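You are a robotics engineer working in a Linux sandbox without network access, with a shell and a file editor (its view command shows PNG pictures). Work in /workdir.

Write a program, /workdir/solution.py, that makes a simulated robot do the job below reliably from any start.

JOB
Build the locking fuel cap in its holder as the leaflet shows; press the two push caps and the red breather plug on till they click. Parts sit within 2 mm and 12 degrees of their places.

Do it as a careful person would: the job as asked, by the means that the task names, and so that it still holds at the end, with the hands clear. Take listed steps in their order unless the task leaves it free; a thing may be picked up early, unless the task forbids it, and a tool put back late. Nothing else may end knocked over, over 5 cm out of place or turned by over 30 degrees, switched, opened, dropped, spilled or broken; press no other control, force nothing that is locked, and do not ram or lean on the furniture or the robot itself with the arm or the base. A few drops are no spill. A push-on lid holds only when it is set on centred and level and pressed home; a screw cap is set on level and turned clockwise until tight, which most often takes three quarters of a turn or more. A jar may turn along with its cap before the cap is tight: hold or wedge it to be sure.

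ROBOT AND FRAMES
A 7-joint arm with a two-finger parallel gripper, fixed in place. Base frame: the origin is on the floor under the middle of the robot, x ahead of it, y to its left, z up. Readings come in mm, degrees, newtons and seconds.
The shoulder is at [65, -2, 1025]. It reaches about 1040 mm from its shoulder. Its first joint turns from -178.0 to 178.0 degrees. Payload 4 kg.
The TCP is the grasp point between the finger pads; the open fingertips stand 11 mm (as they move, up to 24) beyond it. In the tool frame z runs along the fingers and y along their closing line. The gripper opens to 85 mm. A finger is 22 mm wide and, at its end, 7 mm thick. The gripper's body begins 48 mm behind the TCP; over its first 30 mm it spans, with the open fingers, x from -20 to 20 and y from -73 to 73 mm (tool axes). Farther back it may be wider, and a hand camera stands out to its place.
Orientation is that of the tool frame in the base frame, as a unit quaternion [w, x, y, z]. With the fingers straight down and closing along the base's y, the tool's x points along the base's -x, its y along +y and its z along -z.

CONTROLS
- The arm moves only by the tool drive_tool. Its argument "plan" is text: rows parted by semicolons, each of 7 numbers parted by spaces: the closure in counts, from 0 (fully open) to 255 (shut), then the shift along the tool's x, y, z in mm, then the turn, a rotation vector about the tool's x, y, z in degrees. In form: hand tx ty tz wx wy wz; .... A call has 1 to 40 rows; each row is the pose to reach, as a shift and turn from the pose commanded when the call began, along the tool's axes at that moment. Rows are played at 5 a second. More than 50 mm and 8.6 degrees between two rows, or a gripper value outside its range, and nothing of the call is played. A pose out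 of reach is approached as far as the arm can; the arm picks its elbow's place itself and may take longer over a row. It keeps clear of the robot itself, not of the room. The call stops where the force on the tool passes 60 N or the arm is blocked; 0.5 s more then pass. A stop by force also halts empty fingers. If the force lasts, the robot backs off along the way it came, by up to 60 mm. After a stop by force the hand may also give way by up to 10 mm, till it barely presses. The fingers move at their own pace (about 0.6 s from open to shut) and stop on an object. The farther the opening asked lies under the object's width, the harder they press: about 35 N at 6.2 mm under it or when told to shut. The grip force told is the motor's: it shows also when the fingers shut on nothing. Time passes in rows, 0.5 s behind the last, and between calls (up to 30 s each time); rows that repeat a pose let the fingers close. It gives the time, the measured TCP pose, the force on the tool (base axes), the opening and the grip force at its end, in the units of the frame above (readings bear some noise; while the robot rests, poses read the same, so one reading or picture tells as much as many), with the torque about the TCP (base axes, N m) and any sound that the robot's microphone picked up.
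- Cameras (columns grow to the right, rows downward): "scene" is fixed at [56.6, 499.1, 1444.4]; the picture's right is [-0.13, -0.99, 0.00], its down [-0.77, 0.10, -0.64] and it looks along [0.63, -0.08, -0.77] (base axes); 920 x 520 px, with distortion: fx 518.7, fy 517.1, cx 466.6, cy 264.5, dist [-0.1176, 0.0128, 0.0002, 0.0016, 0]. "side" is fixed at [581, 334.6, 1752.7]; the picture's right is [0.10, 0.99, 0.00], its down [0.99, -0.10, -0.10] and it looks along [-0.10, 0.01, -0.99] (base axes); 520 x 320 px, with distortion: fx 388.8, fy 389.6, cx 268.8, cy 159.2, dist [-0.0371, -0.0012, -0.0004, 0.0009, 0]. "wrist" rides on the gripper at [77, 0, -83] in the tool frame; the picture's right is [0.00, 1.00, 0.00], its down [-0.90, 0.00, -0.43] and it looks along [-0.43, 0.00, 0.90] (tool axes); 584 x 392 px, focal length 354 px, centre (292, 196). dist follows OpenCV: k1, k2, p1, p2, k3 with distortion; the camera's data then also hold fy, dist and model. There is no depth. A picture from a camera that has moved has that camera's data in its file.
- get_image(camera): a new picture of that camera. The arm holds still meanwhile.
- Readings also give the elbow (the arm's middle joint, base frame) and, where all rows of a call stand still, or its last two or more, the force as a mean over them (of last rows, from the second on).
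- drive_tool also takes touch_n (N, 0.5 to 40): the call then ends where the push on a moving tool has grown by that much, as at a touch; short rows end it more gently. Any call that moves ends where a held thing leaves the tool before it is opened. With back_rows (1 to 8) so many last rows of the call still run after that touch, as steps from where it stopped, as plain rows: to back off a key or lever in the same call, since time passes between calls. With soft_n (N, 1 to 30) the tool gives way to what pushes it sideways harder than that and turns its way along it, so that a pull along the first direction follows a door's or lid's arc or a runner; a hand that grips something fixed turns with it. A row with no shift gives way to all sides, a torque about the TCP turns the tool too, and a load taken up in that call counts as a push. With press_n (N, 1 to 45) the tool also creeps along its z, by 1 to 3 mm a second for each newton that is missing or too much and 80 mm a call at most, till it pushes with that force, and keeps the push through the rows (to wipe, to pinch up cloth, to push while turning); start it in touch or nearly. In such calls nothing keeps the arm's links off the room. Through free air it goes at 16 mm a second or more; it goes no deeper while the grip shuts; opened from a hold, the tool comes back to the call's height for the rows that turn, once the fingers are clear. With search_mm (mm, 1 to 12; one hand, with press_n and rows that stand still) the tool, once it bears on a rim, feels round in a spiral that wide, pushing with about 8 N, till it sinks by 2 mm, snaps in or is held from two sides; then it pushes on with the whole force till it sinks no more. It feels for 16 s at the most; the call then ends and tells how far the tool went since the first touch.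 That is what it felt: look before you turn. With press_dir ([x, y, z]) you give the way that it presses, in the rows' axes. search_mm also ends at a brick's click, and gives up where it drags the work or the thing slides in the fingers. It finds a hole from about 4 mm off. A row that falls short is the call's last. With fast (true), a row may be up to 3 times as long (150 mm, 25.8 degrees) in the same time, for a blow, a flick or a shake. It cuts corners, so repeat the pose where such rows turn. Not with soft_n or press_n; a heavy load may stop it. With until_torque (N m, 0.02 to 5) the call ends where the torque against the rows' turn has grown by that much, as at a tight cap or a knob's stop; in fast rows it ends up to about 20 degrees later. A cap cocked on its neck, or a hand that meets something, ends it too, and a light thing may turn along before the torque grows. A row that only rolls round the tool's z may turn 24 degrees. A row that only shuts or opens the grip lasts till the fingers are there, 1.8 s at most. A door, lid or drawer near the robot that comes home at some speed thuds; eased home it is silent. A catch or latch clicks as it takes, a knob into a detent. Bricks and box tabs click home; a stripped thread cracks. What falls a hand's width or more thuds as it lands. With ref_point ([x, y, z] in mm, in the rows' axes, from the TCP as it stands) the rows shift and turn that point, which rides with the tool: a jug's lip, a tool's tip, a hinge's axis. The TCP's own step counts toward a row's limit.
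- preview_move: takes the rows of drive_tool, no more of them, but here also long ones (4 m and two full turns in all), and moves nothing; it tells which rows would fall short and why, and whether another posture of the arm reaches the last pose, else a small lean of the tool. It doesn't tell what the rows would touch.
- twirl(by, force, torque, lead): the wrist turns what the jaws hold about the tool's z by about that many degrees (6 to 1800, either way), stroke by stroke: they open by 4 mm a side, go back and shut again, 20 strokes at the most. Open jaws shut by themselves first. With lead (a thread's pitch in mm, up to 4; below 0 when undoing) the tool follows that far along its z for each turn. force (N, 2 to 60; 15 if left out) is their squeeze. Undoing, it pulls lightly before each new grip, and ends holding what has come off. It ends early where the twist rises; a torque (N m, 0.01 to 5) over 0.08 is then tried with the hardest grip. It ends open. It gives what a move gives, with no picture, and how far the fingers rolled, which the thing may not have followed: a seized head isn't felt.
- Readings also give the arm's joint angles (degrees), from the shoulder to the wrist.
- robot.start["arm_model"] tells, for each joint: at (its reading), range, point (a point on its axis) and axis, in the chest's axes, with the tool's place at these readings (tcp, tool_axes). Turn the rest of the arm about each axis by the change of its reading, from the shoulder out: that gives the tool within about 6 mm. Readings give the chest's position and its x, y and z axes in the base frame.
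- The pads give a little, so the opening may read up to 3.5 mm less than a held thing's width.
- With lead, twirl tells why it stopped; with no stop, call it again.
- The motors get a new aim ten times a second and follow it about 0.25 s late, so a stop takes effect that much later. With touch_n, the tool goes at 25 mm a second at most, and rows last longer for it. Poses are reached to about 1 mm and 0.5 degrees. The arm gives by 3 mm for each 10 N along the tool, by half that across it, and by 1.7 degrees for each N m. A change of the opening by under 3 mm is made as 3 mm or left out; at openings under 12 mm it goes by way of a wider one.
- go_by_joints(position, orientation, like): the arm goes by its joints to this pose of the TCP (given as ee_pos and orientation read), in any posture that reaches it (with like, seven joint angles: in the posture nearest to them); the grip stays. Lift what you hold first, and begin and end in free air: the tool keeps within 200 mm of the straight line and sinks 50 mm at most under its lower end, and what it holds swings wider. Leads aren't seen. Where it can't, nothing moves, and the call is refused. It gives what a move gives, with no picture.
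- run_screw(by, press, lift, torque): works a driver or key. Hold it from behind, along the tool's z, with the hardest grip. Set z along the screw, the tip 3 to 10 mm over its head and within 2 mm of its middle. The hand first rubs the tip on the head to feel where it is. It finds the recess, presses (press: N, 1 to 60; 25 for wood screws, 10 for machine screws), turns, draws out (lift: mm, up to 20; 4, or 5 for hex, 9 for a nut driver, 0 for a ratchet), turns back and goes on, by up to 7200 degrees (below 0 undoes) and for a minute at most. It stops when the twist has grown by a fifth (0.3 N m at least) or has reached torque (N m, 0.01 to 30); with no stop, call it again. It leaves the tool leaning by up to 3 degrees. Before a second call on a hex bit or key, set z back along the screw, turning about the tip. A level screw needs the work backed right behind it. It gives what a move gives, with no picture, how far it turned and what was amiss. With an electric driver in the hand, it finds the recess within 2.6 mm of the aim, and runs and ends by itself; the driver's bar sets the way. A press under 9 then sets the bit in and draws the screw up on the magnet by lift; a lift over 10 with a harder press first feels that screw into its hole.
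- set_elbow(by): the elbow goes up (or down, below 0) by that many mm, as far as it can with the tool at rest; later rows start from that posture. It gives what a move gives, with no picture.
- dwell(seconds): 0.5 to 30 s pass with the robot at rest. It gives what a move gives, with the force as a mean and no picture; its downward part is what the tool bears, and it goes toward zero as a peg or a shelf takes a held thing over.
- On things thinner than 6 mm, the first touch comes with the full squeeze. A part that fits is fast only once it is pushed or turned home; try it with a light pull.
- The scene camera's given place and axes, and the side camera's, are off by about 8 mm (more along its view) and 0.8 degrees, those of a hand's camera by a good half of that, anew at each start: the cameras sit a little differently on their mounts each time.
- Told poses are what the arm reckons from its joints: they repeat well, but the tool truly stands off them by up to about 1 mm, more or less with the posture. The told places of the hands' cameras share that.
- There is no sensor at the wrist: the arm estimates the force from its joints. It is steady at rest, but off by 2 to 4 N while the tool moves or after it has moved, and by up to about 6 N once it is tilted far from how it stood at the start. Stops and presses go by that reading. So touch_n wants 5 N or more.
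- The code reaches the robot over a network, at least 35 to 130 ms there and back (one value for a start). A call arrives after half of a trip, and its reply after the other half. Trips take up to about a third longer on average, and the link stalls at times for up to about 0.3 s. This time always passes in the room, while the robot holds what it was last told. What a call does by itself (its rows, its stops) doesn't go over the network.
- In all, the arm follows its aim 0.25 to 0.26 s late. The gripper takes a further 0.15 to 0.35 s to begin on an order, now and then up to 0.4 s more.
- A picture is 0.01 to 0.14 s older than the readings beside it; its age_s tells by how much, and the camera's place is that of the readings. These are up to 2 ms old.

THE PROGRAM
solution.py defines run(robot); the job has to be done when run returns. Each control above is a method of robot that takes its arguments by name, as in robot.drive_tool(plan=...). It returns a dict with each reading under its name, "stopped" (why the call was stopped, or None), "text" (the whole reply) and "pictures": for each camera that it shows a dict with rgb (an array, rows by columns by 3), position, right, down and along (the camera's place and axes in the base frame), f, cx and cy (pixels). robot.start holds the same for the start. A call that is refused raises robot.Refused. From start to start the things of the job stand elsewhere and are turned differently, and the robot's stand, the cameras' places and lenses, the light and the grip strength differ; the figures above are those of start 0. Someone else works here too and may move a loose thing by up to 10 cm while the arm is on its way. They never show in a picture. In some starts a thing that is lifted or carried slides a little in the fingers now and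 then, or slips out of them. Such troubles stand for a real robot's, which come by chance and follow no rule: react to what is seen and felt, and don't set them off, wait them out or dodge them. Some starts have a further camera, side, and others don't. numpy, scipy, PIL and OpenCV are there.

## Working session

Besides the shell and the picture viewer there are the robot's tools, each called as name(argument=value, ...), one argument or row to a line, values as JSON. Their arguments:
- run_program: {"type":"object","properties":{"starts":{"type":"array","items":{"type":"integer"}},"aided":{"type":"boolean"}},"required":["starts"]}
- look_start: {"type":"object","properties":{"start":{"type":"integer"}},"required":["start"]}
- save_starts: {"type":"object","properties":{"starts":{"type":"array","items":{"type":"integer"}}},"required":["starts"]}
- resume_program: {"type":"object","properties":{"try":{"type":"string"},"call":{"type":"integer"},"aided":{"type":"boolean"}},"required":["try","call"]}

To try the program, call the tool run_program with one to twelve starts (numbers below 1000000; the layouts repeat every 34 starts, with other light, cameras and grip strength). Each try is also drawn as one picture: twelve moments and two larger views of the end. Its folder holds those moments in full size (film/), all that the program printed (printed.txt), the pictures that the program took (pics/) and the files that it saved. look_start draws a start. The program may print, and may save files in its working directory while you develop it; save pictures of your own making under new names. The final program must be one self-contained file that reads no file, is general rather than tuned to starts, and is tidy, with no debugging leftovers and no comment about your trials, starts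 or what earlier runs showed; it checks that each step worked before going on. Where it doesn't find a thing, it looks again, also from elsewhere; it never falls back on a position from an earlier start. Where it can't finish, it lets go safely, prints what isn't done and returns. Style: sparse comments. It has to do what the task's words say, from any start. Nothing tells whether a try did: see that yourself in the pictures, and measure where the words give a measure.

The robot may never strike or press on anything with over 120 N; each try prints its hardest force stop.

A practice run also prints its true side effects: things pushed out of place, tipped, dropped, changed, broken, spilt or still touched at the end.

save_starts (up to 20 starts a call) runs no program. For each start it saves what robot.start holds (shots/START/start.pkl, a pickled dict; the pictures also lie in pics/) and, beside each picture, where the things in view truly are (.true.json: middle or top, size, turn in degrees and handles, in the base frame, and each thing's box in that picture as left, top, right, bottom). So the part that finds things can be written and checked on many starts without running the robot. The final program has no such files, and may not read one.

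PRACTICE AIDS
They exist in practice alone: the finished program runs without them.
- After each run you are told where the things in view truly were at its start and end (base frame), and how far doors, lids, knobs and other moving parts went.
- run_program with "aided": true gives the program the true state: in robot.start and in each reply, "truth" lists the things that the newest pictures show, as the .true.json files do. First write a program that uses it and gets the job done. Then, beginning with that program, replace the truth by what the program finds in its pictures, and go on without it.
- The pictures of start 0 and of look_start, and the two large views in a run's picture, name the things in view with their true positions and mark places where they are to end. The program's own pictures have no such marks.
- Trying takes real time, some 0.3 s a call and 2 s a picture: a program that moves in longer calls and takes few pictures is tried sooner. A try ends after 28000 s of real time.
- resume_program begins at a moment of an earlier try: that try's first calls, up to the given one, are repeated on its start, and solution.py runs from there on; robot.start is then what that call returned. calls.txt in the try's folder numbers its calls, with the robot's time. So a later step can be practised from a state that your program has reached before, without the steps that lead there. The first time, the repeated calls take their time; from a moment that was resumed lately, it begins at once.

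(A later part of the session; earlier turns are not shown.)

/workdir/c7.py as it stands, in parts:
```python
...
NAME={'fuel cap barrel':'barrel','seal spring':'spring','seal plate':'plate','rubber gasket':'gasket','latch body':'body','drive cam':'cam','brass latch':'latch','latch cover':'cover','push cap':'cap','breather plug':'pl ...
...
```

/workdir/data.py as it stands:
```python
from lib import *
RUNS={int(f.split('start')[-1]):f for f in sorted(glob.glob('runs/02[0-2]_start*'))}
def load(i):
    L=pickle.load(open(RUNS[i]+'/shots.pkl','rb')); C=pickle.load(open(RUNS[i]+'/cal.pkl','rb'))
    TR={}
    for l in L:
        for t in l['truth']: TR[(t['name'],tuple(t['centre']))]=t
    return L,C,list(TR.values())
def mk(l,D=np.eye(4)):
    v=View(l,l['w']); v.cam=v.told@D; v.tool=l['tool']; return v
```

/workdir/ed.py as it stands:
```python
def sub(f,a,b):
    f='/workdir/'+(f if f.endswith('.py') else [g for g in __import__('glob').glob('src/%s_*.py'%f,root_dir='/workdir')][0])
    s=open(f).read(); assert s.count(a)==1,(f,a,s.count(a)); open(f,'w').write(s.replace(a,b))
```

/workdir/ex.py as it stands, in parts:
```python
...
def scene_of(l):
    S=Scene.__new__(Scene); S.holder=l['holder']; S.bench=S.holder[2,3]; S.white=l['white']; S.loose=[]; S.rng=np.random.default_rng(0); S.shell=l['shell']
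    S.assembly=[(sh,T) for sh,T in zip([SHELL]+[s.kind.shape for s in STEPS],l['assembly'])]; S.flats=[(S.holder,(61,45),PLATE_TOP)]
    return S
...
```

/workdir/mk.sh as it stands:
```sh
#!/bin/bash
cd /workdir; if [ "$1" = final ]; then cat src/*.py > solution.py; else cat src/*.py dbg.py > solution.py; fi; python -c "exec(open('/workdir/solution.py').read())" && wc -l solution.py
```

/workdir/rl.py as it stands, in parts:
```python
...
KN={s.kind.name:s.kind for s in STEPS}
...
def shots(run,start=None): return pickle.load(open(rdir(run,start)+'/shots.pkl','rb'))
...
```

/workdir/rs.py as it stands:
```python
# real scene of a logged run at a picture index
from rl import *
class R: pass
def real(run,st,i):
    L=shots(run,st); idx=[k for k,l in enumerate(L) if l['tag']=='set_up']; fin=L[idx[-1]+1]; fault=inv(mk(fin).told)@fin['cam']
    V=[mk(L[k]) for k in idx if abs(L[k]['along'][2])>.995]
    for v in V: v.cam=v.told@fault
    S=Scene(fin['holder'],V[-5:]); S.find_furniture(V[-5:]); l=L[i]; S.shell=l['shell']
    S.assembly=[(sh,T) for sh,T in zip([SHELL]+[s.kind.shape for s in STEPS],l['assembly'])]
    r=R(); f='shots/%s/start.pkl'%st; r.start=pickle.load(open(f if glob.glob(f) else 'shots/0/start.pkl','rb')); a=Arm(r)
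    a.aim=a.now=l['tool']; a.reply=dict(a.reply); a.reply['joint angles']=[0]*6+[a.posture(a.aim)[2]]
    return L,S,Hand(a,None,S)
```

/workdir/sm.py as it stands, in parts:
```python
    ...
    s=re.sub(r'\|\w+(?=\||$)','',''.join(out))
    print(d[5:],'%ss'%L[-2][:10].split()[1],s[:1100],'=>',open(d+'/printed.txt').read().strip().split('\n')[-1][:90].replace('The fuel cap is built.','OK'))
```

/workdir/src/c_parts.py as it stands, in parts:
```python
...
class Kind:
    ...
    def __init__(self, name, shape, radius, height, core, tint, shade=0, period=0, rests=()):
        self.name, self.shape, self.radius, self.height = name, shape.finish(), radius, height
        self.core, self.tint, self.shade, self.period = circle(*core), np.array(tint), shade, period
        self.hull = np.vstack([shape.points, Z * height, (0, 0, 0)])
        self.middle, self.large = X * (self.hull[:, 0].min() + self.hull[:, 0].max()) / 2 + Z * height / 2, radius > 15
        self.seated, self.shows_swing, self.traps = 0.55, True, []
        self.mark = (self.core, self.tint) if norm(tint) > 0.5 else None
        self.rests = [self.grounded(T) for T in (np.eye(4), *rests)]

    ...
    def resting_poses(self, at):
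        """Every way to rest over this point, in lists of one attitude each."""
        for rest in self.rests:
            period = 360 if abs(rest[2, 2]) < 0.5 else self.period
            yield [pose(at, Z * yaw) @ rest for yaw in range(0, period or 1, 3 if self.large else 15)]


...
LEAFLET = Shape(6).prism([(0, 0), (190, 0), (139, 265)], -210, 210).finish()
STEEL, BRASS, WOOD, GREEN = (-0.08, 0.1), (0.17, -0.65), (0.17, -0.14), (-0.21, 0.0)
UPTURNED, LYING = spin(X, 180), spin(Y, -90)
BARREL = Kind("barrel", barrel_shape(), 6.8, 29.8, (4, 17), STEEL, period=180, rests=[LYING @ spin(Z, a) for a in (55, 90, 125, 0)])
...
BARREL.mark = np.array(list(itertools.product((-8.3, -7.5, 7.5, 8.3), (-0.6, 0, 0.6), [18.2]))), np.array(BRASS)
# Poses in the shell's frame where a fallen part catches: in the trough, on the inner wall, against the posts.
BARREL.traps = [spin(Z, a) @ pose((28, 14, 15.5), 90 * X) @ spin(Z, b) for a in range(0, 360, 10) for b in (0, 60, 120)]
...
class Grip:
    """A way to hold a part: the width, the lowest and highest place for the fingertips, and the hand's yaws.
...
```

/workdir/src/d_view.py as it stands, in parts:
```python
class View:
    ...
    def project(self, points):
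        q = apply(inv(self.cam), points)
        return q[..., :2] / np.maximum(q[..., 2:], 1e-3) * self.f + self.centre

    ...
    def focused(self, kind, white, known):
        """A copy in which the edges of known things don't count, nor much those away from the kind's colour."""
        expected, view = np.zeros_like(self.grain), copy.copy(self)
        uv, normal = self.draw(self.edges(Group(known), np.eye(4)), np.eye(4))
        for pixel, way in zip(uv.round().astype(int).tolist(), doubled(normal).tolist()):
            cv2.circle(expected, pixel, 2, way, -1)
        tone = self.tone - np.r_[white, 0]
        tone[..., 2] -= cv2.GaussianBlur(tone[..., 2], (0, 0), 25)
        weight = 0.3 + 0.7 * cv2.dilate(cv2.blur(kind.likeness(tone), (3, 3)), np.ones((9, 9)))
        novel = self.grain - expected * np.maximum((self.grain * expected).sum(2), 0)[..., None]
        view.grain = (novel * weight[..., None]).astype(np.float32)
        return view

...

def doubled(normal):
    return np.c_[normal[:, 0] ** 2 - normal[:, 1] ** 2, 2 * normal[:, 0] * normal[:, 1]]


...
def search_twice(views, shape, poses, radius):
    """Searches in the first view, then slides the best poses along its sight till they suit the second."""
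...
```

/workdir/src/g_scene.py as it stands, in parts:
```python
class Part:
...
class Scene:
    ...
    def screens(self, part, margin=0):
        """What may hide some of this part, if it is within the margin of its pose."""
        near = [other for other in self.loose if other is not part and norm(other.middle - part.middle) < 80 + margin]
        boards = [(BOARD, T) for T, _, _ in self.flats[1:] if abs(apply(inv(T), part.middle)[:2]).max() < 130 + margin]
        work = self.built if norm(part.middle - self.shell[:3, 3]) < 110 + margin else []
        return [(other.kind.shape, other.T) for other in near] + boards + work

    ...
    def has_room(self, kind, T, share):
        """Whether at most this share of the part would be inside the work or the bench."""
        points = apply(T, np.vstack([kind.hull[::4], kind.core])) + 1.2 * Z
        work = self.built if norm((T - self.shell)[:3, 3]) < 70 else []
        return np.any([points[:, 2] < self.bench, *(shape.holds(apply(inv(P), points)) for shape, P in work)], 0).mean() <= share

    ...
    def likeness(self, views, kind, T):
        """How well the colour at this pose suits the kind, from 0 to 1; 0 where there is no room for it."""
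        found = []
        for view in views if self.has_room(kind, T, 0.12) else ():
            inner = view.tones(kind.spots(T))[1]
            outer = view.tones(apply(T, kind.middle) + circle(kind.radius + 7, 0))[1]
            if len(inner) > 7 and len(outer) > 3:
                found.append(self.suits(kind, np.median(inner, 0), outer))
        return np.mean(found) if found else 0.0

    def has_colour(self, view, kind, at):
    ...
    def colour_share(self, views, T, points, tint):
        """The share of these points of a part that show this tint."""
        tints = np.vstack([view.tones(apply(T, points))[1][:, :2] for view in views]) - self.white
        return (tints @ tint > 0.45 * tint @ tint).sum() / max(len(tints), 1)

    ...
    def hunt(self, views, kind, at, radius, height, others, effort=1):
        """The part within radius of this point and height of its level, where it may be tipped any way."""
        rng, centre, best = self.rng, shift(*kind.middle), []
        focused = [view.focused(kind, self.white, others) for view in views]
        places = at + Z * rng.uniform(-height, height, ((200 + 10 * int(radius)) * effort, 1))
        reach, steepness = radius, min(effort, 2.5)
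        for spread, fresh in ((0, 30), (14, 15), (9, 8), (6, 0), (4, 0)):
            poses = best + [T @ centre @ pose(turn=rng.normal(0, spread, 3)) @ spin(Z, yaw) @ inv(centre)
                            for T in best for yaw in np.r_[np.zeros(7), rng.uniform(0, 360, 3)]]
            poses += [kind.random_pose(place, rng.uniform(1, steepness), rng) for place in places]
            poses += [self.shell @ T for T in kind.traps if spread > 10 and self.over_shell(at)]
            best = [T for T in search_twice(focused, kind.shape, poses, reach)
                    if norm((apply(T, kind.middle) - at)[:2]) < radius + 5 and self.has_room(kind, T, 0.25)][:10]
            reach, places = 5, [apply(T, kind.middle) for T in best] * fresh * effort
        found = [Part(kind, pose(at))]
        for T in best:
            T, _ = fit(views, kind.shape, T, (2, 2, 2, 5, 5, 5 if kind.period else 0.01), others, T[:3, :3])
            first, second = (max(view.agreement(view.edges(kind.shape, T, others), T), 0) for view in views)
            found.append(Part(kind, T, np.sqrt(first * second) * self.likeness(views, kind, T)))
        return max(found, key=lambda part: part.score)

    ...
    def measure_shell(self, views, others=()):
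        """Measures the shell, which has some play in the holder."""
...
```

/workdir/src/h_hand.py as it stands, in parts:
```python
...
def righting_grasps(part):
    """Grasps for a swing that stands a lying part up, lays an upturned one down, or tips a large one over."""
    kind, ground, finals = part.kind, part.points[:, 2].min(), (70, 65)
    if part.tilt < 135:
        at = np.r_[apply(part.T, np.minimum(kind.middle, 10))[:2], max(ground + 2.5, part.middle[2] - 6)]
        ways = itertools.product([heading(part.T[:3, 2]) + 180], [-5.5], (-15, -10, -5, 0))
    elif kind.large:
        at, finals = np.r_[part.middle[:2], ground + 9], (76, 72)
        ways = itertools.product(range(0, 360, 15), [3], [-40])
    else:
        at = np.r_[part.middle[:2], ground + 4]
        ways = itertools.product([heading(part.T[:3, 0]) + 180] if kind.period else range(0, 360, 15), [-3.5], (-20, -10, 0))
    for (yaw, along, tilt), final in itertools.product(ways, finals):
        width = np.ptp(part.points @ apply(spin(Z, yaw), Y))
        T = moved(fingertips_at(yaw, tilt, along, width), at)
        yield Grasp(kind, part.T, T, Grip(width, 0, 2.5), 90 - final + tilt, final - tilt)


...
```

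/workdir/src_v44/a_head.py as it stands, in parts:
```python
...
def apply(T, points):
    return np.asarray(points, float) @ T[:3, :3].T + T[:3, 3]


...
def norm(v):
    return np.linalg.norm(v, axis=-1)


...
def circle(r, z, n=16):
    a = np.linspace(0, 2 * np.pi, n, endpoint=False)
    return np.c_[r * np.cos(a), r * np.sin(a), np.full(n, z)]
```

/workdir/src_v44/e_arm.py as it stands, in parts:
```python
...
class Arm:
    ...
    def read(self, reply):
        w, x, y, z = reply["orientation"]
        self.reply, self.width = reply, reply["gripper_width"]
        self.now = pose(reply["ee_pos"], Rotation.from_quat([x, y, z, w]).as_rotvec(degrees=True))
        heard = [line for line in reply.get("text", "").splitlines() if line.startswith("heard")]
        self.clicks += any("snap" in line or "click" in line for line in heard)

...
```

```bash
cd /workdir && export OMP_NUM_THREADS=1 OPENBLAS_NUM_THREADS=1 && python - <<'E'
s=open('sm.py').read()
s=s.replace("    print(d[5:],","    s=re.sub(r' DROP <a part slipped out @(\\d+)>',r' D@\\1',s)\n    print(d[5:],")
open('sm.py','w').write(s)
E
python sm.py 47; awk '/== 4 body/{f=1} f' runs/047_start20/log.txt | grep -v 'fit pic\| lag ' | cut -c1-170 | head -24; grep -v 'fit pic\| lag ' runs/047_start103/log.txt | cut -c1-170 | sed -n 2,24p
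```

```text
047_start20 1364s z739.44 n12|barrel DROP <rt slipped out pic 17 @44> seat(0.00 -0.1 0.2 0.6 p19) hu(0.23 d47 t74/81) SRCH0 ex(0.58 d2 t78/81) RELOC ex(0.45 d1 t90/90) RELOC <grip on is wrong pic 29 @86> ex(0.49 d1 t90/90) RELOC <grip on is wrong pic 33 @100> ex(0.50 d1 t90/90) RELOC <grip on is wrong pic 37 @114> ex(0.52 d2 t90/90) RELOC [left @150] <rt slipped out pic 46 @150> seat(0.00 -0.1 0.3 0.7 p48) hu(0.26 d83 t75/90) SRCH0 ex(0.44 d2 t105/90) RELOC <isn't where it was pic 54 @172> ex(0.43 d3 t90/90) RELOC <isn't where it was pic 58 @185> ex(0.38 d3 t90/90) RELOC <isn't where it was pic 62 @198> ex(0.41 d3 t90/90) RELOC <isn't where it was pic 66 @211> ex(0.39 d3 t90/90) RELOC <grip on is wrong pic 70 @225> ex(0.46 d2 t90/90) RELOC sp|spring ex(0.77 d4 t4/0) DROP <rt slipped out pic 90 @297> seat(0.77 -0.3 0.1 7.6 p92)|plate DROP <rt slipped out pic 108 @350> seat(0.00 -0.1 -0.4 3.6 p110) hu(0.14 d50 t20/8) SRCH0 ex(0.91 d1 t8/8)|body DROP <rt slipped out pic 140 @458> seat(0.23 0.3 -0.4 -0.2 p142) hu(0.11 d29 t146/90) SRCH0 SRCH1 ex(0.20 d6 t133/90) RUM seat(0.25 0.3 -0.8 -0.5 p153) hu(0.33 d => Stopped, as the body wasn't found. Not fitted: body, cam, latch, latch, cover, cap, cap, p
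047_start33 1353s z740.07 n12|barrel [left @45] <rt slipped out pic 18 @45> ex(0.10 d86 t90/0) SRCH0 DROP <rt slipped out pic 28 @74> seat(0.00 -0.1 0.2 0.8 p30) hu(0.59 d0 t100/98) RELOC <shell came up with pic 33 @94> seat(0.00 -0.2 -0.0 0.7 p35) hu(0.60 d0 t99/97) RELOC <shell came up with pic 38 @115> seat(0.00 -0.3 -0.2 0.7 p40) hu(0.61 d1 t99/97) RELOC [left @138] <rt slipped out pic 46 @138> seat(0.00 -0.1 -0.3 0.8 p48) hu(0.28 d62 t75/90) SRCH0 ex(0.71 d0 t94/90) RELOC ex(0.50 d1 t90/90) RELOC|spring DROP <rt slipped out pic 72 @233> ex(0.00 d39 t0/17) SRCH0 SRCH1 RUM hu(0.86 d1 t18/17)|body DROP <rt slipped out pic 116 @377> ex(0.06 d41 t180/0) SRCH0|cam RELOC DROP <rt slipped out pic 138 @452> ex(0.00 d88 t0/0) SRCH0|latch DROP <rt slipped out pic 157 @510>|cap DROP <rt slipped out pic 183 @592> seat(0.15 0.4 0.3 -0.5 p185) hu(0.12 d56 t34/89) SRCH0 ex(0.83 d1 t90/89) RELOC ex(0.89 d1 t180/180) RELOC ex(0.82 d1 t90/89) RELOC|cap DROP <rt slipped out pic 216 @717>|plug DROP <rt slipped out pic 225 @751> => OK
047_start35 1626s z740.05 n12|barrel RELOC DROP <rt slipped out pic 22 @65> seat(0.00 0.2 -0.4 -0.2 p24) hu(0.21 d16 t86/84) SRCH0 ex(0.11 d101 t90/84) SRCH1 ex(0.08 d166 t90/84) RUM seat(0.00 0.2 0.1 0.6 p37) hu(0.47 d0 t85/84) RELOC ex(0.44 d0 t90/90) RELOC|spring DROP <rt slipped out pic 62 @189> seat(0.42 -0.1 -0.3 -1.5 p64) hu(0.41 d84 t25/0) SRCH0|plate DROP <rt slipped out pic 81 @247> seat(0.49 -0.8 0.4 9.1 p83) hu(0.86 d1 t20/20) <grip on is wrong pic 85 @260> seat(0.48 -0.0 -0.1 5.1 p87) hu(0.89 d0 t19/20) <grip on is wrong pic 89 @274> seat(0.55 0.2 0.4 5.2 p91) hu(0.89 d0 t20/20) <grip on is wrong pic 93 @288> seat(0.50 -0.2 0.3 5.2 p95) hu(0.92 d1 t21/20)|gasket DROP <rt slipped out pic 113 @346>|cam ex(0.00 d96 t0/0) SRCH0 RELOC DROP <rt slipped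 out pic 140 @446>|latch DROP <rt slipped out pic 156 @497> RELOC [left @532] <rt slipped out pic 165 @532>|cover <has moved in the fingers pic 180 @578> [left @597] <grip on is wrong pic 184 @597> [left @614] <rt slipped out pic 189 @614> seat(0.14 -0.4 -0.1 -0.0 p191) hu(0.15 d75 t10/12) SRCH0 ex(0.93 d0 t12/12) [left @640] <rt slipped out pic 1 => OK
047_start103 723s z740.13 n12|barrel RELOC DROP <rt slipped out pic 21 @63> seat(0.21 0.1 -0.0 4.4 p23) hu(0.24 d21 t141/30) SRCH0 ex(0.07 d100 t90/30) SRCH1 RUM seat(0.14 0.2 0.5 3.2 p34) hu(0.00 d6 t0/30) hu(0.15 d112 t33/30) hu(0.00 d90 t0/30) hu(0.18 d158 t22/30) hu(0.00 d152 t0/30) hu(0.00 d129 t100/30) hu(0.30 d172 t140/30) hu(0.00 d198 t135/30) hu(0.00 d250 t0/30) hu(0.00 d225 t133/30) hu(0.00 d309 t98/30) hu(0.09 d328 t123/30) SRCH2 ex(0.18 d133 t106/30) SRCH3 SRCH4 RUM seat(0.17 0.2 0.3 3.3 p75) hu(0.35 d24 t135/30) hu(0.16 d113 t26/30) hu(0.10 d78 t81/30) hu(0.00 d153 t0/30) hu(0.10 d147 t147/30) hu(0.00 d128 t101/30) hu(0.28 d162 t116/30) hu(0.00 d198 t139/30) hu(0.00 d250 t0/30) hu(0.00 d192 t115/30) hu(0.00 d292 t0/30) hu(0.09 d314 t130/30) SRCH5 => Stopped, as the barrel wasn't found. Not fitted: barrel, spring, plate, gasket, body, cam,
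047_start109 1330s z740.71 n12|barrel RELOC DROP <rt slipped out pic 21 @64> seat(0.00 -0.4 0.0 0.8 p23) hu(0.36 d27 t111/47) SRCH0 ex(0.18 d110 t90/47) SRCH1 ex(0.10 d348 t90/47) RUM seat(0.00 -0.3 -0.2 0.5 p36) hu(0.33 d23 t152/47) hu(0.20 d74 t126/47) hu(0.00 d106 t0/47) hu(0.16 d120 t125/47) hu(0.10 d126 t119/47) hu(0.00 d196 t0/47) hu(0.00 d217 t131/47) hu(0.41 d246 t131/47) hu(0.00 d230 t0/47) hu(0.00 d204 t131/47) hu(0.00 d297 t102/47) hu(0.25 d345 t152/47) SRCH2 ex(0.07 d183 t0/47) SRCH3 ex(0.20 d331 t90/47) SRCH4 ex(0.31 d121 t107/47) RUM seat(0.00 -0.0 -0.4 3.2 p81) hu(0.55 d7 t131/47) RELOC seat(0.41 -0.1 0.1 -0.0 p96)|plate DROP <rt slipped out pic 110 @304> ex(0.00 d43 t0/21) SRCH0 ex(0.97 d1 t21/21)|body DROP <rt slipped out pic 141 @410>|cam RELOC|cover DROP <rt slipped out pic 181 @542>|plug ex(0.68 d1 t90/90) RELOC DROP <rt slipped out pic 215 @667> => OK
047_start116 892s z740.73 n12|barrel seat(0.41 0.1 -0.1 -0.3 p21)|spring seat(0.79 -0.1 -0.2 1.5 p30)|plate DROP <rt slipped out pic 36 @104>|gasket DROP <rt slipped out pic 43 @126> ex(0.00 d52 t0/20) SRCH0 ex(0.85 d1 t21/20)|body DROP <rt slipped out pic 64 @201>|cam DROP <rt slipped out pic 71 @223> seat(0.02 0.5 0.2 -0.9 p73) hu(0.65 d2 t25/148) RELOC|cover DROP <rt slipped out pic 114 @359> seat(0.23 0.1 -0.0 -0.3 p116) hu(0.09 d50 t23/14) SRCH0 ex(0.92 d1 t13/14)|cap DROP <rt slipped out pic 133 @417>|cap DROP <rt slipped out pic 143 @452> seat(0.13 -1.1 -0.4 -0.5 p145) hu(0.64 d2 t14/19) RELOC|plug DROP <rt slipped out pic 168 @538> => OK
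 442   832  advance ======== 4 body
 447   841     hunt -> body 0.71 at [470.35 402.03 738.95] yaw 74 tilt 0 TRUE d[ 0.6 -1.1  1.4] yaw 73.0 tilt 0 foot 740.0 pic 137
 447   841    examine -> body 0.70 at [470.34 402.28 739.43] yaw 74 tilt 0 TRUE d[ 0.7 -1.3  0.9] yaw 73.0 tilt 0 foot 740.0 pic 137
 447   841   take tilt 0 yaw -46 open 56 give 2.0 cost 11 swing 0 posture [158.76  49.35  89.15]
 452   858    . {'touch_n': 8} z 763.8 F [0.2, 0.6, 2.0] w 56.4  
 455   862   take -> w 41.5 f 28.8
 458   866     DROP
 458   866     TROUBLE a part slipped out pic 140
 458   866  recover 
 459   868  advance ======== 4 body
 464   874    examine_seat -> 0.23 d [ 0.34 -0.44 -0.25] tilt 1 pic 142 TRUE d[-20.2  52.9  -6.1] yaw 6.0 tilt 90 foot 739.0
 464   874    hunt -> body 0.11 at [513.57 275.76 795.31] yaw 18 tilt 146 TRUE d[ -7.5  28.6 -19.1] yaw 6.0 tilt 90 foot 739.0 pic 142
 464   874    search_for ('body', 0)
 469   899    search_for -> []
 469   899    search_for ('body', 1)
 480   912    search_for -> ['body 0.20 at [501.29 316.04 764.74] yaw 147 tilt 180 TRUE d[ 0.7 -9.  12.9] yaw 6.0 tilt 90 foot 739.0']
 485   922     hunt -> body 0.20 at [502.55 311.64 768.95] yaw -155 tilt 133 TRUE d[2.7 0.7 6. ] yaw 6.0 tilt 90 foot 739.0 pic 151
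 485   922    examine -> body 0.20 at [502.55 311.64 768.95] yaw -155 tilt 133 TRUE d[2.7 0.7 6. ] yaw 6.0 tilt 90 foot 739.0 pic 151
 485   922    rummage 
 490   944     examine_seat -> 0.25 d [ 0.27 -0.78 -0.53] tilt 2 pic 153 TRUE d[-20.2  52.8  -6.1] yaw 6.0 tilt 90 foot 739.0
 490   944     hunt -> body 0.33 at [501.21 310.17 768.26] yaw 168 tilt 90 TRUE d[-0.1  5.4  0.8] yaw 6.0 tilt 90 foot 739.0 pic 153
 495   982     hunt -> body 0.07 at [490.2  140.52 753.69] yaw -97 tilt 171 TRUE d[ 12.9 165.7  23.9] yaw 6.0 tilt 90 foot 739.0 pic 155
 500  1001     hunt -> body 0.91 at [666.03 106.39 760.94] yaw -173 tilt 179 TRUE d[-164.   200.7   16.7] yaw 6.0 tilt 90 foot 739.0 pic 157
 505  1023     hunt -> body 0.00 at [550.79  40.76 755.09] yaw 171 tilt 149 TRUE d[-53.1 265.3  21.3] yaw 6.0 tilt 90 foot 739.0 pic 159
  26    35  advance ======== 0 barrel
  31    54     hunt -> barrel 0.61 at [614.5  470.75 740.83] yaw -136 tilt 1 TRUE d[-0.4 -0.9 -0.7] yaw 45.0 tilt 0 foot 740.0 pic 13
  31    54    examine -> barrel 0.56 at [614.43 470.92 740.13] yaw 43 tilt 0 TRUE d[-0.4 -0.9 -0. ] yaw 45.0 tilt 0 foot 740.0 pic 13
  31    54   relocate 
  31    54    take tilt 5 yaw 13 open 28 give 6.0 cost 17 swing 0 posture [ 29.15  71.37 150.45]
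  36    70     . {'touch_n': 8} z 772.2 F [0.4, 0.4, -0.3] w 27.5  
  39    73    take -> w 14.1 f 22.3
  39    73    put_down 
  41    81     . {'touch_n': 7} z 772.4 F [-0.9, 0.3, 2.6] w 14.1  
  45    86    put_down -> barrel 0.00 at [521.77 279.62 740.03] yaw -120 tilt 0 TRUE d[ 92.2 190.3   0.1] yaw 45.0 tilt 0 foot 740.0
  45    86  advance ======== 0 barrel
  50    93     hunt -> barrel 0.32 at [523.55 280.14 764.81] yaw -176 tilt 138 TRUE d[7.3 3.5 1.2] yaw -119.0 tilt 0 foot 740.0 pic 17
  50    93    examine -> barrel 0.51 at [522.2  279.32 740.13] yaw 60 tilt 0 TRUE d[-0.2 -0.3 -0. ] yaw -119.0 tilt 0 foot 740.0 pic 17
  50    93   take tilt 0 yaw 150 open 21 give 1.7 cost 6 swing 0 posture [190.71  47.11 -61.2 ]
  55   110    . {'touch_n': 8} z 786.0 F [1.7, 1.5, 0.5] w 20.8  
  58   113   take -> w 6.7 f 29.1
  63   120     DROP
  63   120     TROUBLE a part slipped out pic 21
  63   120  recover 
  64   121  advance ======== 0 barrel
  69   129    examine_seat -> 0.21 d [ 0.1  -0.02  4.38] tilt 1 pic 23 TRUE d[-6.  -1.8 17. ] yaw -53.0 tilt 30 foot 766.0
  69   129    hunt -> barrel 0.24 at [515.23 415.73 776.41] yaw 113 tilt 141 TRUE d[ 10.1 -20.9  20.1] yaw -53.0 tilt 30 foot 766.0 pic 23
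  69   129    search_for ('barrel', 0)
```

```bash
cd /workdir && export OMP_NUM_THREADS=1 OPENBLAS_NUM_THREADS=1 && grep -v 'fit pic\| lag ' runs/047_start20/log.txt | awk '$1>70 && $1<200' | grep 'examine \|take\|TROUBLE' | cut -c1-170 | head -30;  timeout 300 python hu.py 47:20:27 47:20:31 47:20:52 47:20:56 47:103:23 47:109:23 47:35:24 47:20:153 47:33:30
```

```text
  79   170    examine -> barrel 0.45 at [442.07 333.91 746.23] yaw -60 tilt 90 TRUE d[ 0.1 -1.4  0.8] yaw 121.0 tilt 90 foot 737.0 pic 27
  79   170    take tilt 5 yaw -150 open 32 give 2.5 cost 18 swing 75 posture [182.07  50.92  -9.3 ]
  86   189     TROUBLE the grip on the barrel is wrong pic 29
  93   199    examine -> barrel 0.49 at [441.82 333.86 746.23] yaw -23 tilt 90 TRUE d[-0.5 -0.7  0.8] yaw 121.0 tilt 90 foot 736.0 pic 31
  93   199    take tilt 5 yaw -148 open 30 give 2.5 cost 43 swing 75 posture [182.11  50.93  -8.22]
 100   217     TROUBLE the grip on the barrel is wrong pic 33
 107   227    examine -> barrel 0.50 at [440.5  335.84 746.23] yaw -25 tilt 90 TRUE d[ 0.5 -1.2  0.8] yaw 121.0 tilt 90 foot 736.0 pic 35
 107   227    take tilt 5 yaw -150 open 30 give 2.5 cost 68 swing 75 posture [182.09  50.91 -10.06]
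 114   245     TROUBLE the grip on the barrel is wrong pic 37
 121   255    examine -> barrel 0.52 at [440.72 335.92 746.23] yaw -24 tilt 90 TRUE d[-0.4 -1.7  0.8] yaw 121.0 tilt 90 foot 736.0 pic 39
 121   255    take tilt 5 yaw -149 open 30 give 2.5 cost 93 swing 75 posture [181.63  51.    -8.52]
 129   274    take -> w 14.3 f 19.2
 140   296    examine -> barrel 0.58 at [525.76 376.72 739.44] yaw 97 tilt 0 TRUE d[ 0.2 -0.7  0.7] yaw 90.0 tilt 0 foot 740.0 pic 43
 140   296   take tilt 0 yaw -173 open 21 give 1.7 cost 4 swing 0 posture [132.27  55.54 -32.35]
 148   315   take -> w 7.1 f 28.9
 150   317     TROUBLE a part slipped out pic 46
 166   358    examine -> barrel 0.44 at [547.86 350.12 748.41] yaw 167 tilt 105 TRUE d[ 2.2 -2.2  2.5] yaw 128.0 tilt 90 foot 737.0 pic 52
 166   358    take tilt 0 yaw -146 open 29 give 1.5 cost 31 swing 70 posture [117.89  55.82  -1.55]
 172   375     TROUBLE the barrel isn't where it was pic 54
 179   385    examine -> barrel 0.43 at [548.64 351.1  746.24] yaw -94 tilt 90 TRUE d[ 0.6 -2.7  0.8] yaw 128.0 tilt 90 foot 737.0 pic 56
 179   385    take tilt 0 yaw -149 open 30 give 2.5 cost 23 swing 70 posture [116.23  56.28  -4.81]
 185   401     TROUBLE the barrel isn't where it was pic 58
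 192   411    examine -> barrel 0.38 at [549.04 351.49 746.24] yaw -94 tilt 90 TRUE d[ 0.2 -3.1  0.8] yaw 128.0 tilt 90 foot 737.0 pic 60
 192   411    take tilt 0 yaw -149 open 30 give 2.5 cost 23 swing 70 posture [115.68  56.38  -4.88]
 198   427     TROUBLE the barrel isn't where it was pic 62
47:20:27 barrel 0.45 nov 0.44 lk 1.00 d [ 0.1 -1.4  0.8] tilt 90/90 at [-108.   14.   -0.] 7s
47:20:31 barrel 0.50 nov 0.50 lk 1.00 d [-0.1  0.   3.1] tilt 94/90 at [-110.   14.   -0.] 7s
47:20:52 barrel 0.37 nov 0.37 lk 1.00 d [ 0.1 -2.6  0.8] tilt 90/90 at [-44. 100.  -0.] 7s
47:20:56 barrel 0.42 nov 0.42 lk 1.00 d [ 0.6 -2.7  0.8] tilt 90/90 at [-44. 100.  -0.] 7s
47:103:23 barrel 0.29 nov 0.26 lk 0.99 d [ -1.9 -27.2  22.1] tilt 100/30 at [-3. -6. 37.] 11s
47:109:23 barrel 0.59 nov 0.50 lk 1.00 d [ 0.6 -0.3 -1.1] tilt 47/47 at [ 7.  4. 34.] 11s
47:35:24 barrel 0.52 nov 0.47 lk 1.00 d [ 0.1 -0.2  0.7] tilt 85/84 at [-10.  -1.  33.] 11s
47:20:153 body 0.28 nov 0.13 lk 0.99 d [-37.5  23.3 -60. ] tilt 172/90 at [-51.  24.  22.] 15s
47:33:30 barrel 0.58 nov 0.48 lk 1.00 d [ 0.1 -0.1 -0.4] tilt 100/98 at [25. 13. 14.] 11s
```

View /workdir/pics/a.png

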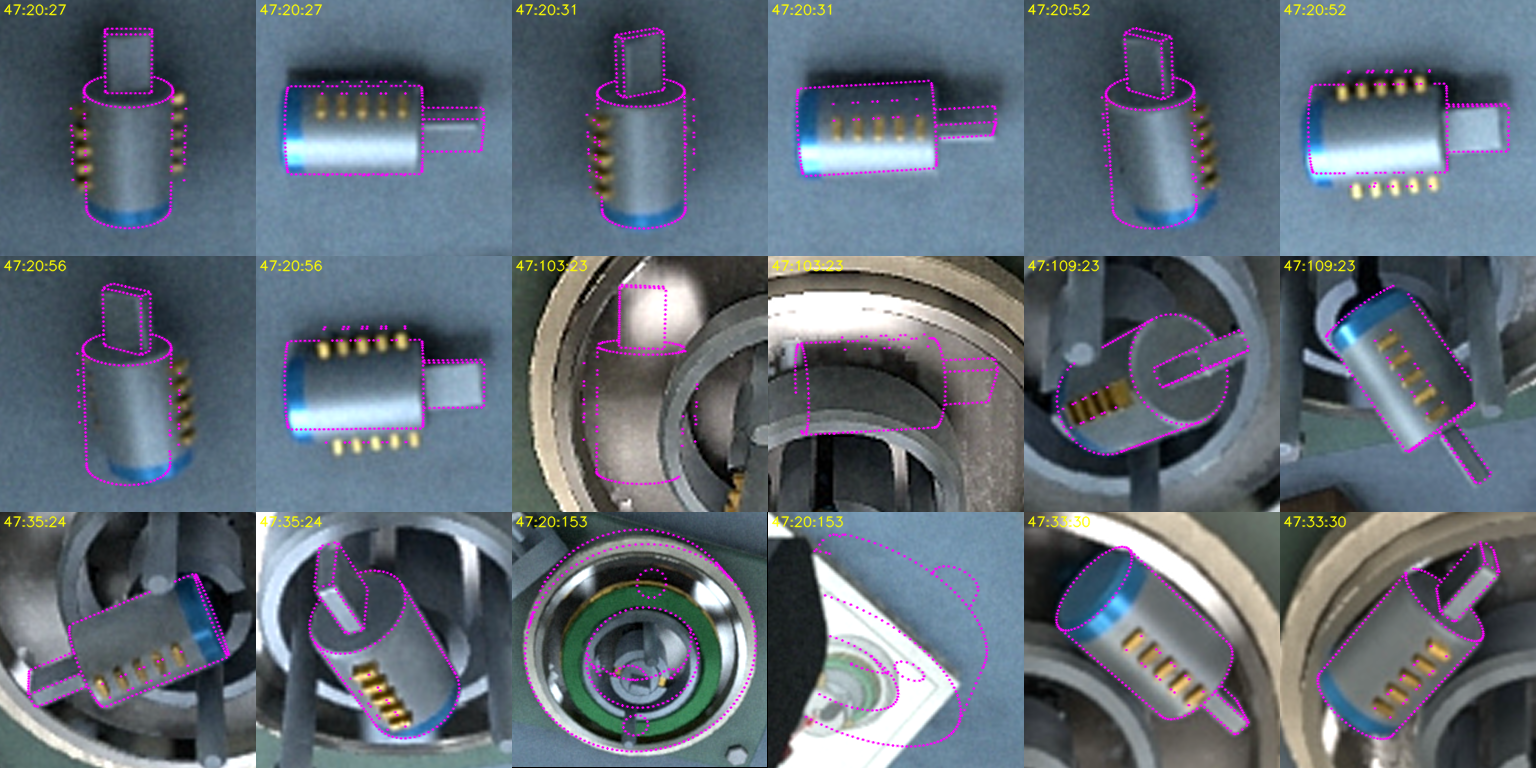

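```bash
cd /workdir && cat > t.py <<'E'
import glob,collections,numpy as np
C=collections.Counter(); n=0; runs=collections.Counter()
for d in sorted(glob.glob('runs/*_start*')):
    if int(d[5:8])<30: continue
    try: L=open(d+'/log.txt').read().split('\n')
    except: continue
    n+=1; prev=''; ctx=''
    for i,l in enumerate(L):
        t=l[11:].strip()
        if t.startswith('advance'): k=t.split()[-1]; ctx='mount'
        if t.startswith('relocate'): ctx='reloc'
        if t.startswith('shell_in'): ctx='seat'
        if t.startswith('align ->'): ctx='insert'
        if t.startswith('TROUBLE') and prev!='DROP' and any(w in t for w in('slipped','come up','has moved')):
            C[k,ctx,'moved' if 'has moved' in t else 'up' if 'come up' in t else 'out']+=1; runs[d[5:]]+=1
        prev=t
print(n,len(runs),sorted(runs.values())); 
for k,v in sorted(C.items()): print(k,v)
E
python t.py; grep -l . runs/04[0-7]*/log.txt | while read f; do grep 'hunt -> barrel' $f | awk -v f=$f '{print f, $0}' ; done | sed 's/runs\///; s/\/log.txt//' | awk '{print $1, $6, $NF, $(NF-4), $(NF-2)}' | awk '$5>745' | tr '\n' ';'
```

```text
66 17 [1, 1, 1, 1, 1, 1, 1, 1, 1, 1, 2, 2, 2, 2, 2, 4, 5]
('barrel', 'mount', 'out') 3
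('barrel', 'reloc', 'out') 2
('barrel', 'reloc', 'up') 1
('body', 'mount', 'moved') 1
('body', 'mount', 'out') 2
('body', 'mount', 'up') 2
('body', 'reloc', 'out') 1
('cam', 'mount', 'out') 1
('cam', 'seat', 'out') 1
('cap', 'mount', 'up') 1
('cover', 'mount', 'moved') 1
('cover', 'mount', 'out') 2
('cover', 'mount', 'up') 1
('gasket', 'mount', 'out') 1
('latch', 'mount', 'moved') 2
('latch', 'mount', 'out') 2
('latch', 'reloc', 'out') 1
('latch', 'reloc', 'up') 1
('plate', 'mount', 'out') 1
('plug', 'reloc', 'out') 1
('spring', 'mount', 'out') 1
043_start16 barrel 14 0 752.0;044_start16 barrel 14 0 752.0;044_start30 barrel 18 82 752.0;044_start30 barrel 20 82 752.0;044_start30 barrel 22 82 752.0;044_start30 barrel 24 82 752.0;044_start30 barrel 26 82 752.0;044_start30 barrel 28 82 752.0;044_start30 barrel 30 82 752.0;044_start30 barrel 32 82 752.0;044_start30 barrel 34 82 752.0;044_start30 barrel 36 82 752.0;045_start16 barrel 14 0 752.0;045_start29 barrel 23 91 756.0;045_start29 barrel 27 91 756.0;045_start29 barrel 36 91 756.0;045_start29 barrel 38 91 756.0;045_start29 barrel 40 91 756.0;045_start29 barrel 42 91 756.0;045_start29 barrel 44 91 756.0;045_start29 barrel 46 91 756.0;045_start29 barrel 48 91 756.0;045_start29 barrel 50 91 756.0;045_start29 barrel 52 91 756.0;045_start29 barrel 54 91 756.0;045_start29 barrel 56 91 756.0;045_start29 barrel 58 91 756.0;045_start29 barrel 79 91 756.0;046_start33 barrel 21 34 766.0;046_start33 barrel 25 34 766.0;046_start33 barrel 34 34 766.0;047_start103 barrel 23 30 766.0;047_start103 barrel 34 30 766.0;047_start103 barrel 36 30 766.0;047_start103 barrel 38 30 766.0;047_start103 barrel 40 30 766.0;047_start103 barrel 42 30 766.0;047_start103 barrel 44 30 766.0;047_start103 barrel 46 30 766.0;047_start103 barrel 48 30 766.0;047_start103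 barrel 50 30 766.0;047_start103 barrel 52 30 766.0;047_start103 barrel 54 30 766.0;047_start103 barrel 56 30 766.0;047_start103 barrel 63 30 766.0;047_start103 barrel 75 30 766.0;047_start103 barrel 77 30 766.0;047_start103 barrel 79 30 766.0;047_start103 barrel 81 30 766.0;047_start103 barrel 83 30 766.0;047_start103 barrel 85 30 766.0;047_start103 barrel 87 30 766.0;047_start103 barrel 89 30 766.0;047_start103 barrel 91 30 766.0;047_start103 barrel 93 30 766.0;047_start103 barrel 95 30 766.0;047_start103 barrel 97 30 766.0;047_start109 barrel 23 47 765.0;047_start109 barrel 27 47 765.0;047_start109 barrel 34 47 765.0;047_start109 barrel 36 47 765.0;047_start109 barrel 38 47 765.0;047_start109 barrel 40 47 765.0;047_start109 barrel 42 47 765.0;047_start109 barrel 44 47 765.0;047_start109 barrel 46 47 765.0;047_start109 barrel 48 47 765.0;047_start109 barrel 50 47 765.0;047_start109 barrel 52 47 765.0;047_start109 barrel 54 47 765.0;047_start109 barrel 56 47 765.0;047_start109 barrel 58 47 765.0;047_start109 barrel 72 47 765.0;047_start109 barrel 79 47 765.0;047_start109 barrel 81 47 765.0;047_start33 barrel 30 98 751.0;047_start33 barrel 35 97 752.0;047_start33 barrel 40 97 752.0;047_start35 barrel 24 84 770.0;047_start35 barrel 28 84 770.0;047_start35 barrel 37 84 770.0;
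```

```bash
cd /workdir && export OMP_NUM_THREADS=1 OPENBLAS_NUM_THREADS=1 && cat > hb.py <<'E'
# barrel hunts: success rate over seeds
from rs import *
from ex import scene_of
from c7 import NAME
from multiprocessing import Pool
import os; cv2.setNumThreads(1)
CASES='44:30:18 45:29:23 45:29:36 46:33:21 46:33:34 47:103:23 47:103:34 47:103:75 47:109:23 47:109:36 47:109:81 47:33:30 47:35:24 47:35:37 47:20:19 47:20:48 47:33:48'.split()
def one(c):
    run,st,i=c.split(':')[:3]; i=int(i); L=shots(run,st); ls=L[i-1:i+1]; V=[mk(l) for l in ls]; S=scene_of(ls[0]); k=KN[ls[0]['kind']]
    S.measure_shell(V); part=Part(k,S.shell); out=[]; ok=0
    t=[t for l in ls for t in l['truth'] if NAME.get(t['name'])==k.name][0]
    for seed in range(int(os.environ.get('N',3))):
        S.rng=np.random.default_rng(seed); p=S.hunt(V,k,apply(S.shell,25*Z),48,21,S.screens(part,48),1)
        good=norm(t['centre']-p.middle)<2.5 and abs(p.tilt-t['tilt'])<7; ok+=good and p.score>.5; out.append('%.2f%s'%(p.score,'*' if good else ' '))
    return '%s tilt %d %s'%(c,t['tilt'],' '.join(out)),ok
if __name__=='__main__':
    t0=time.time()
    with Pool(2) as P: R=P.map(one,sys.argv[1:] or CASES,1)
    print('\n'.join(r[0] for r in R)); print(sum(r[1] for r in R),'%.0fs'%(time.time()-t0))
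E
timeout 560 python hb.py; cat > t.py <<'E'
from rs import *
from ex import scene_of
for c in '47:20:27 47:33:30 47:35:24 47:109:23'.split():
    run,st,i=c.split(':'); i=int(i); L=shots(run,st); l=L[i]; v=mk(l); t=[t for t in l['truth'] if 'barrel' in t['name']][0]
    u=v.project(np.array(t['centre'])).astype(int); P=v.tone[u[1]-40:u[1]+40,u[0]-40:u[0]+40].reshape(-1,3)[:,:2]-l['white']
    print(c,np.median(P[np.argsort(P[:,0])[:80]],0),np.median(P[np.argsort(P[:,1])[:80]],0))
E
python t.py
```

```text
44:30:18 tilt 82 0.66* 0.66* 0.66*
45:29:23 tilt 91 0.51* 0.32  0.49*
45:29:36 tilt 91 0.52* 0.52* 0.53*
46:33:21 tilt 34 0.28  0.35  0.28 
46:33:34 tilt 34 0.27  0.46* 0.50*
47:103:23 tilt 30 0.29  0.28  0.28 
47:103:34 tilt 30 0.32  0.00  0.35 
47:103:75 tilt 30 0.31  0.39  0.39 
47:109:23 tilt 47 0.59* 0.51  0.00 
47:109:36 tilt 47 0.34  0.31  0.33 
47:109:81 tilt 47 0.55  0.55  0.54 
47:33:30 tilt 98 0.58* 0.58* 0.57*
47:35:24 tilt 84 0.52* 0.53* 0.50*
47:35:37 tilt 84 0.47* 0.48* 0.47*
47:20:19 tilt 81 0.35  0.21  0.24 
47:20:48 tilt 90 0.32  0.32  0.26 
47:33:48 tilt 90 0.36  0.35  0.29 
13 305s
47:20:27 [-0.92  0.43] [ 0.11 -0.3 ]
47:33:30 [-0.72  0.37] [ 0.14 -0.4 ]
47:35:24 [-0.56  0.36] [ 0.19 -0.77]
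47:109:23 [-0.85  0.4 ] [ 0.11 -0.34]
```

```bash
cd /workdir && export OMP_NUM_THREADS=1 OPENBLAS_NUM_THREADS=1 && cp -r src src_v47 && cat > t2.py <<'E'
from ed import sub
sub('c','self.seated, self.shows_swing, self.traps = 0.55, True, []','self.seated, self.shows_swing, self.traps, self.emblems = 0.55, True, [], []')
sub('c','''# Poses in the shell's frame where''','''# Lying loose, it is told by the wafers and its blue foot.
BARREL.emblems = [(np.array(list(itertools.product((-8, 8), [0], np.arange(5.7, 18, 3)))), 0.65 * np.array(BRASS)),
                  (circle(6.3, 1.5), np.array(BLUE))]
# Poses in the shell's frame where''')
sub('c','STEEL, BRASS, WOOD, GREEN = (-0.08, 0.1), (0.17, -0.65), (0.17, -0.14), (-0.21, 0.0)','STEEL, BRASS, WOOD, GREEN, BLUE = (-0.08, 0.1), (0.17, -0.65), (0.17, -0.14), (-0.21, 0.0), (-0.75, 0.4)')
sub('c','3 if self.large else 15)]','3 if self.large else 8 if self.height > 20 else 15)]')
sub('d','''        novel = self.grain''','''        if kind.emblems:
            marked = np.any([tinted(cv2.blur(tone[..., :2], (3, 3)), tint) for _, tint in kind.emblems], 0)
            weight *= 0.3 + 0.7 * (cv2.distanceTransform(np.uint8(~marked), cv2.DIST_L2, 3) < 30)
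        novel = self.grain''')
sub('d','''def doubled(normal):''','''def tinted(tints, tint):
    return tints @ tint > 0.45 * tint @ tint


def doubled(normal):''')
sub('g','return (tints @ tint > 0.45 * tint @ tint).sum()','return tinted(tints, tint).sum()')
sub('g','''        return np.mean(found) if found else 0.0
''','''        return np.mean(found) * (1 + 0.2 * self.emblems(views, kind, T)) if found else 0.0

    def emblems(self, views, kind, T):
        return sum(self.colour_share(views, T, *emblem) > 0.15 for emblem in kind.emblems)
''')
sub('g','''            best = [T for T in search_twice(focused, kind.shape, poses, reach)
                    if norm((apply(T, kind.middle) - at)[:2]) < radius + 5 and self.has_room(kind, T, 0.25)][:10]
''','''            best = [T for T in search_twice(focused, kind.shape, poses, reach)
                    if norm((apply(T, kind.middle) - at)[:2]) < radius + 5 and self.has_room(kind, T, 0.25)]
            best = sorted(best[:25], key=lambda T: -self.emblems(views, kind, T))[:10]
''')
sub('g','from 0 to 1; 0 where there is no room for it','about 1 at best; 0 where there is no room for it')
sub('h','Grip(width, 0, 2.5), 90','Grip(width, 0, 2.5, least=min(width, 2 * kind.radius)), 90')
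E
python t2.py && ./mk.sh && timeout 560 python hb.py
```

```text
1869 solution.py
44:30:18 tilt 82 0.93* 0.93* 0.92*
45:29:23 tilt 91 0.69* 0.70* 0.71*
45:29:36 tilt 91 0.74* 0.74* 0.72*
46:33:21 tilt 34 0.74* 0.73* 0.73*
46:33:34 tilt 34 0.66* 0.66* 0.65 
47:103:23 tilt 30 0.72* 0.33  0.74*
47:103:34 tilt 30 0.00  0.42  0.42 
47:103:75 tilt 30 0.88* 0.88* 0.89*
47:109:23 tilt 47 0.82* 0.82* 0.82*
47:109:36 tilt 47 0.56* 0.48* 0.65*
47:109:81 tilt 47 0.65  0.70* 0.53 
47:33:30 tilt 98 0.81* 0.82* 0.82*
47:35:24 tilt 84 0.74* 0.74* 0.74*
47:35:37 tilt 84 0.66* 0.66* 0.65*
47:20:19 tilt 81 0.29  0.28  0.28 
47:20:48 tilt 90 0.33  0.32  0.31 
47:33:48 tilt 90 0.54  0.46  0.54 
34 298s
```

```bash
cd /workdir && export OMP_NUM_THREADS=1 OPENBLAS_NUM_THREADS=1 && timeout 300 python hu.py 47:33:48 47:109:81 47:20:52 47:20:56 47:20:27 47:20:31
```

```text
47:33:48 barrel 0.54 nov 0.43 lk 1.20 d [-4.7 -2.1  2.5] tilt 97/90 at [  6. -54.   1.] 11s
47:109:81 barrel 0.65 nov 0.40 lk 1.20 d [ 7.2 -1.7  4.9] tilt 131/47 at [ 7.  4. 34.] 11s
47:20:52 barrel 0.47 nov 0.31 lk 1.40 d [-0.6 -1.3  0.8] tilt 90/90 at [-44. 100.  -0.] 8s
47:20:56 barrel 0.51 nov 0.40 lk 1.20 d [ 0.6 -2.6  0.8] tilt 90/90 at [-44. 100.  -0.] 7s
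47:20:27 barrel 0.70 nov 0.51 lk 1.40 d [ 1.4 -1.8  3. ] tilt 93/90 at [-108.   14.   -0.] 7s
47:20:31 barrel 0.65 nov 0.44 lk 1.40 d [-0.4 -1.   0.8] tilt 90/90 at [-110.   14.   -0.] 7s
```

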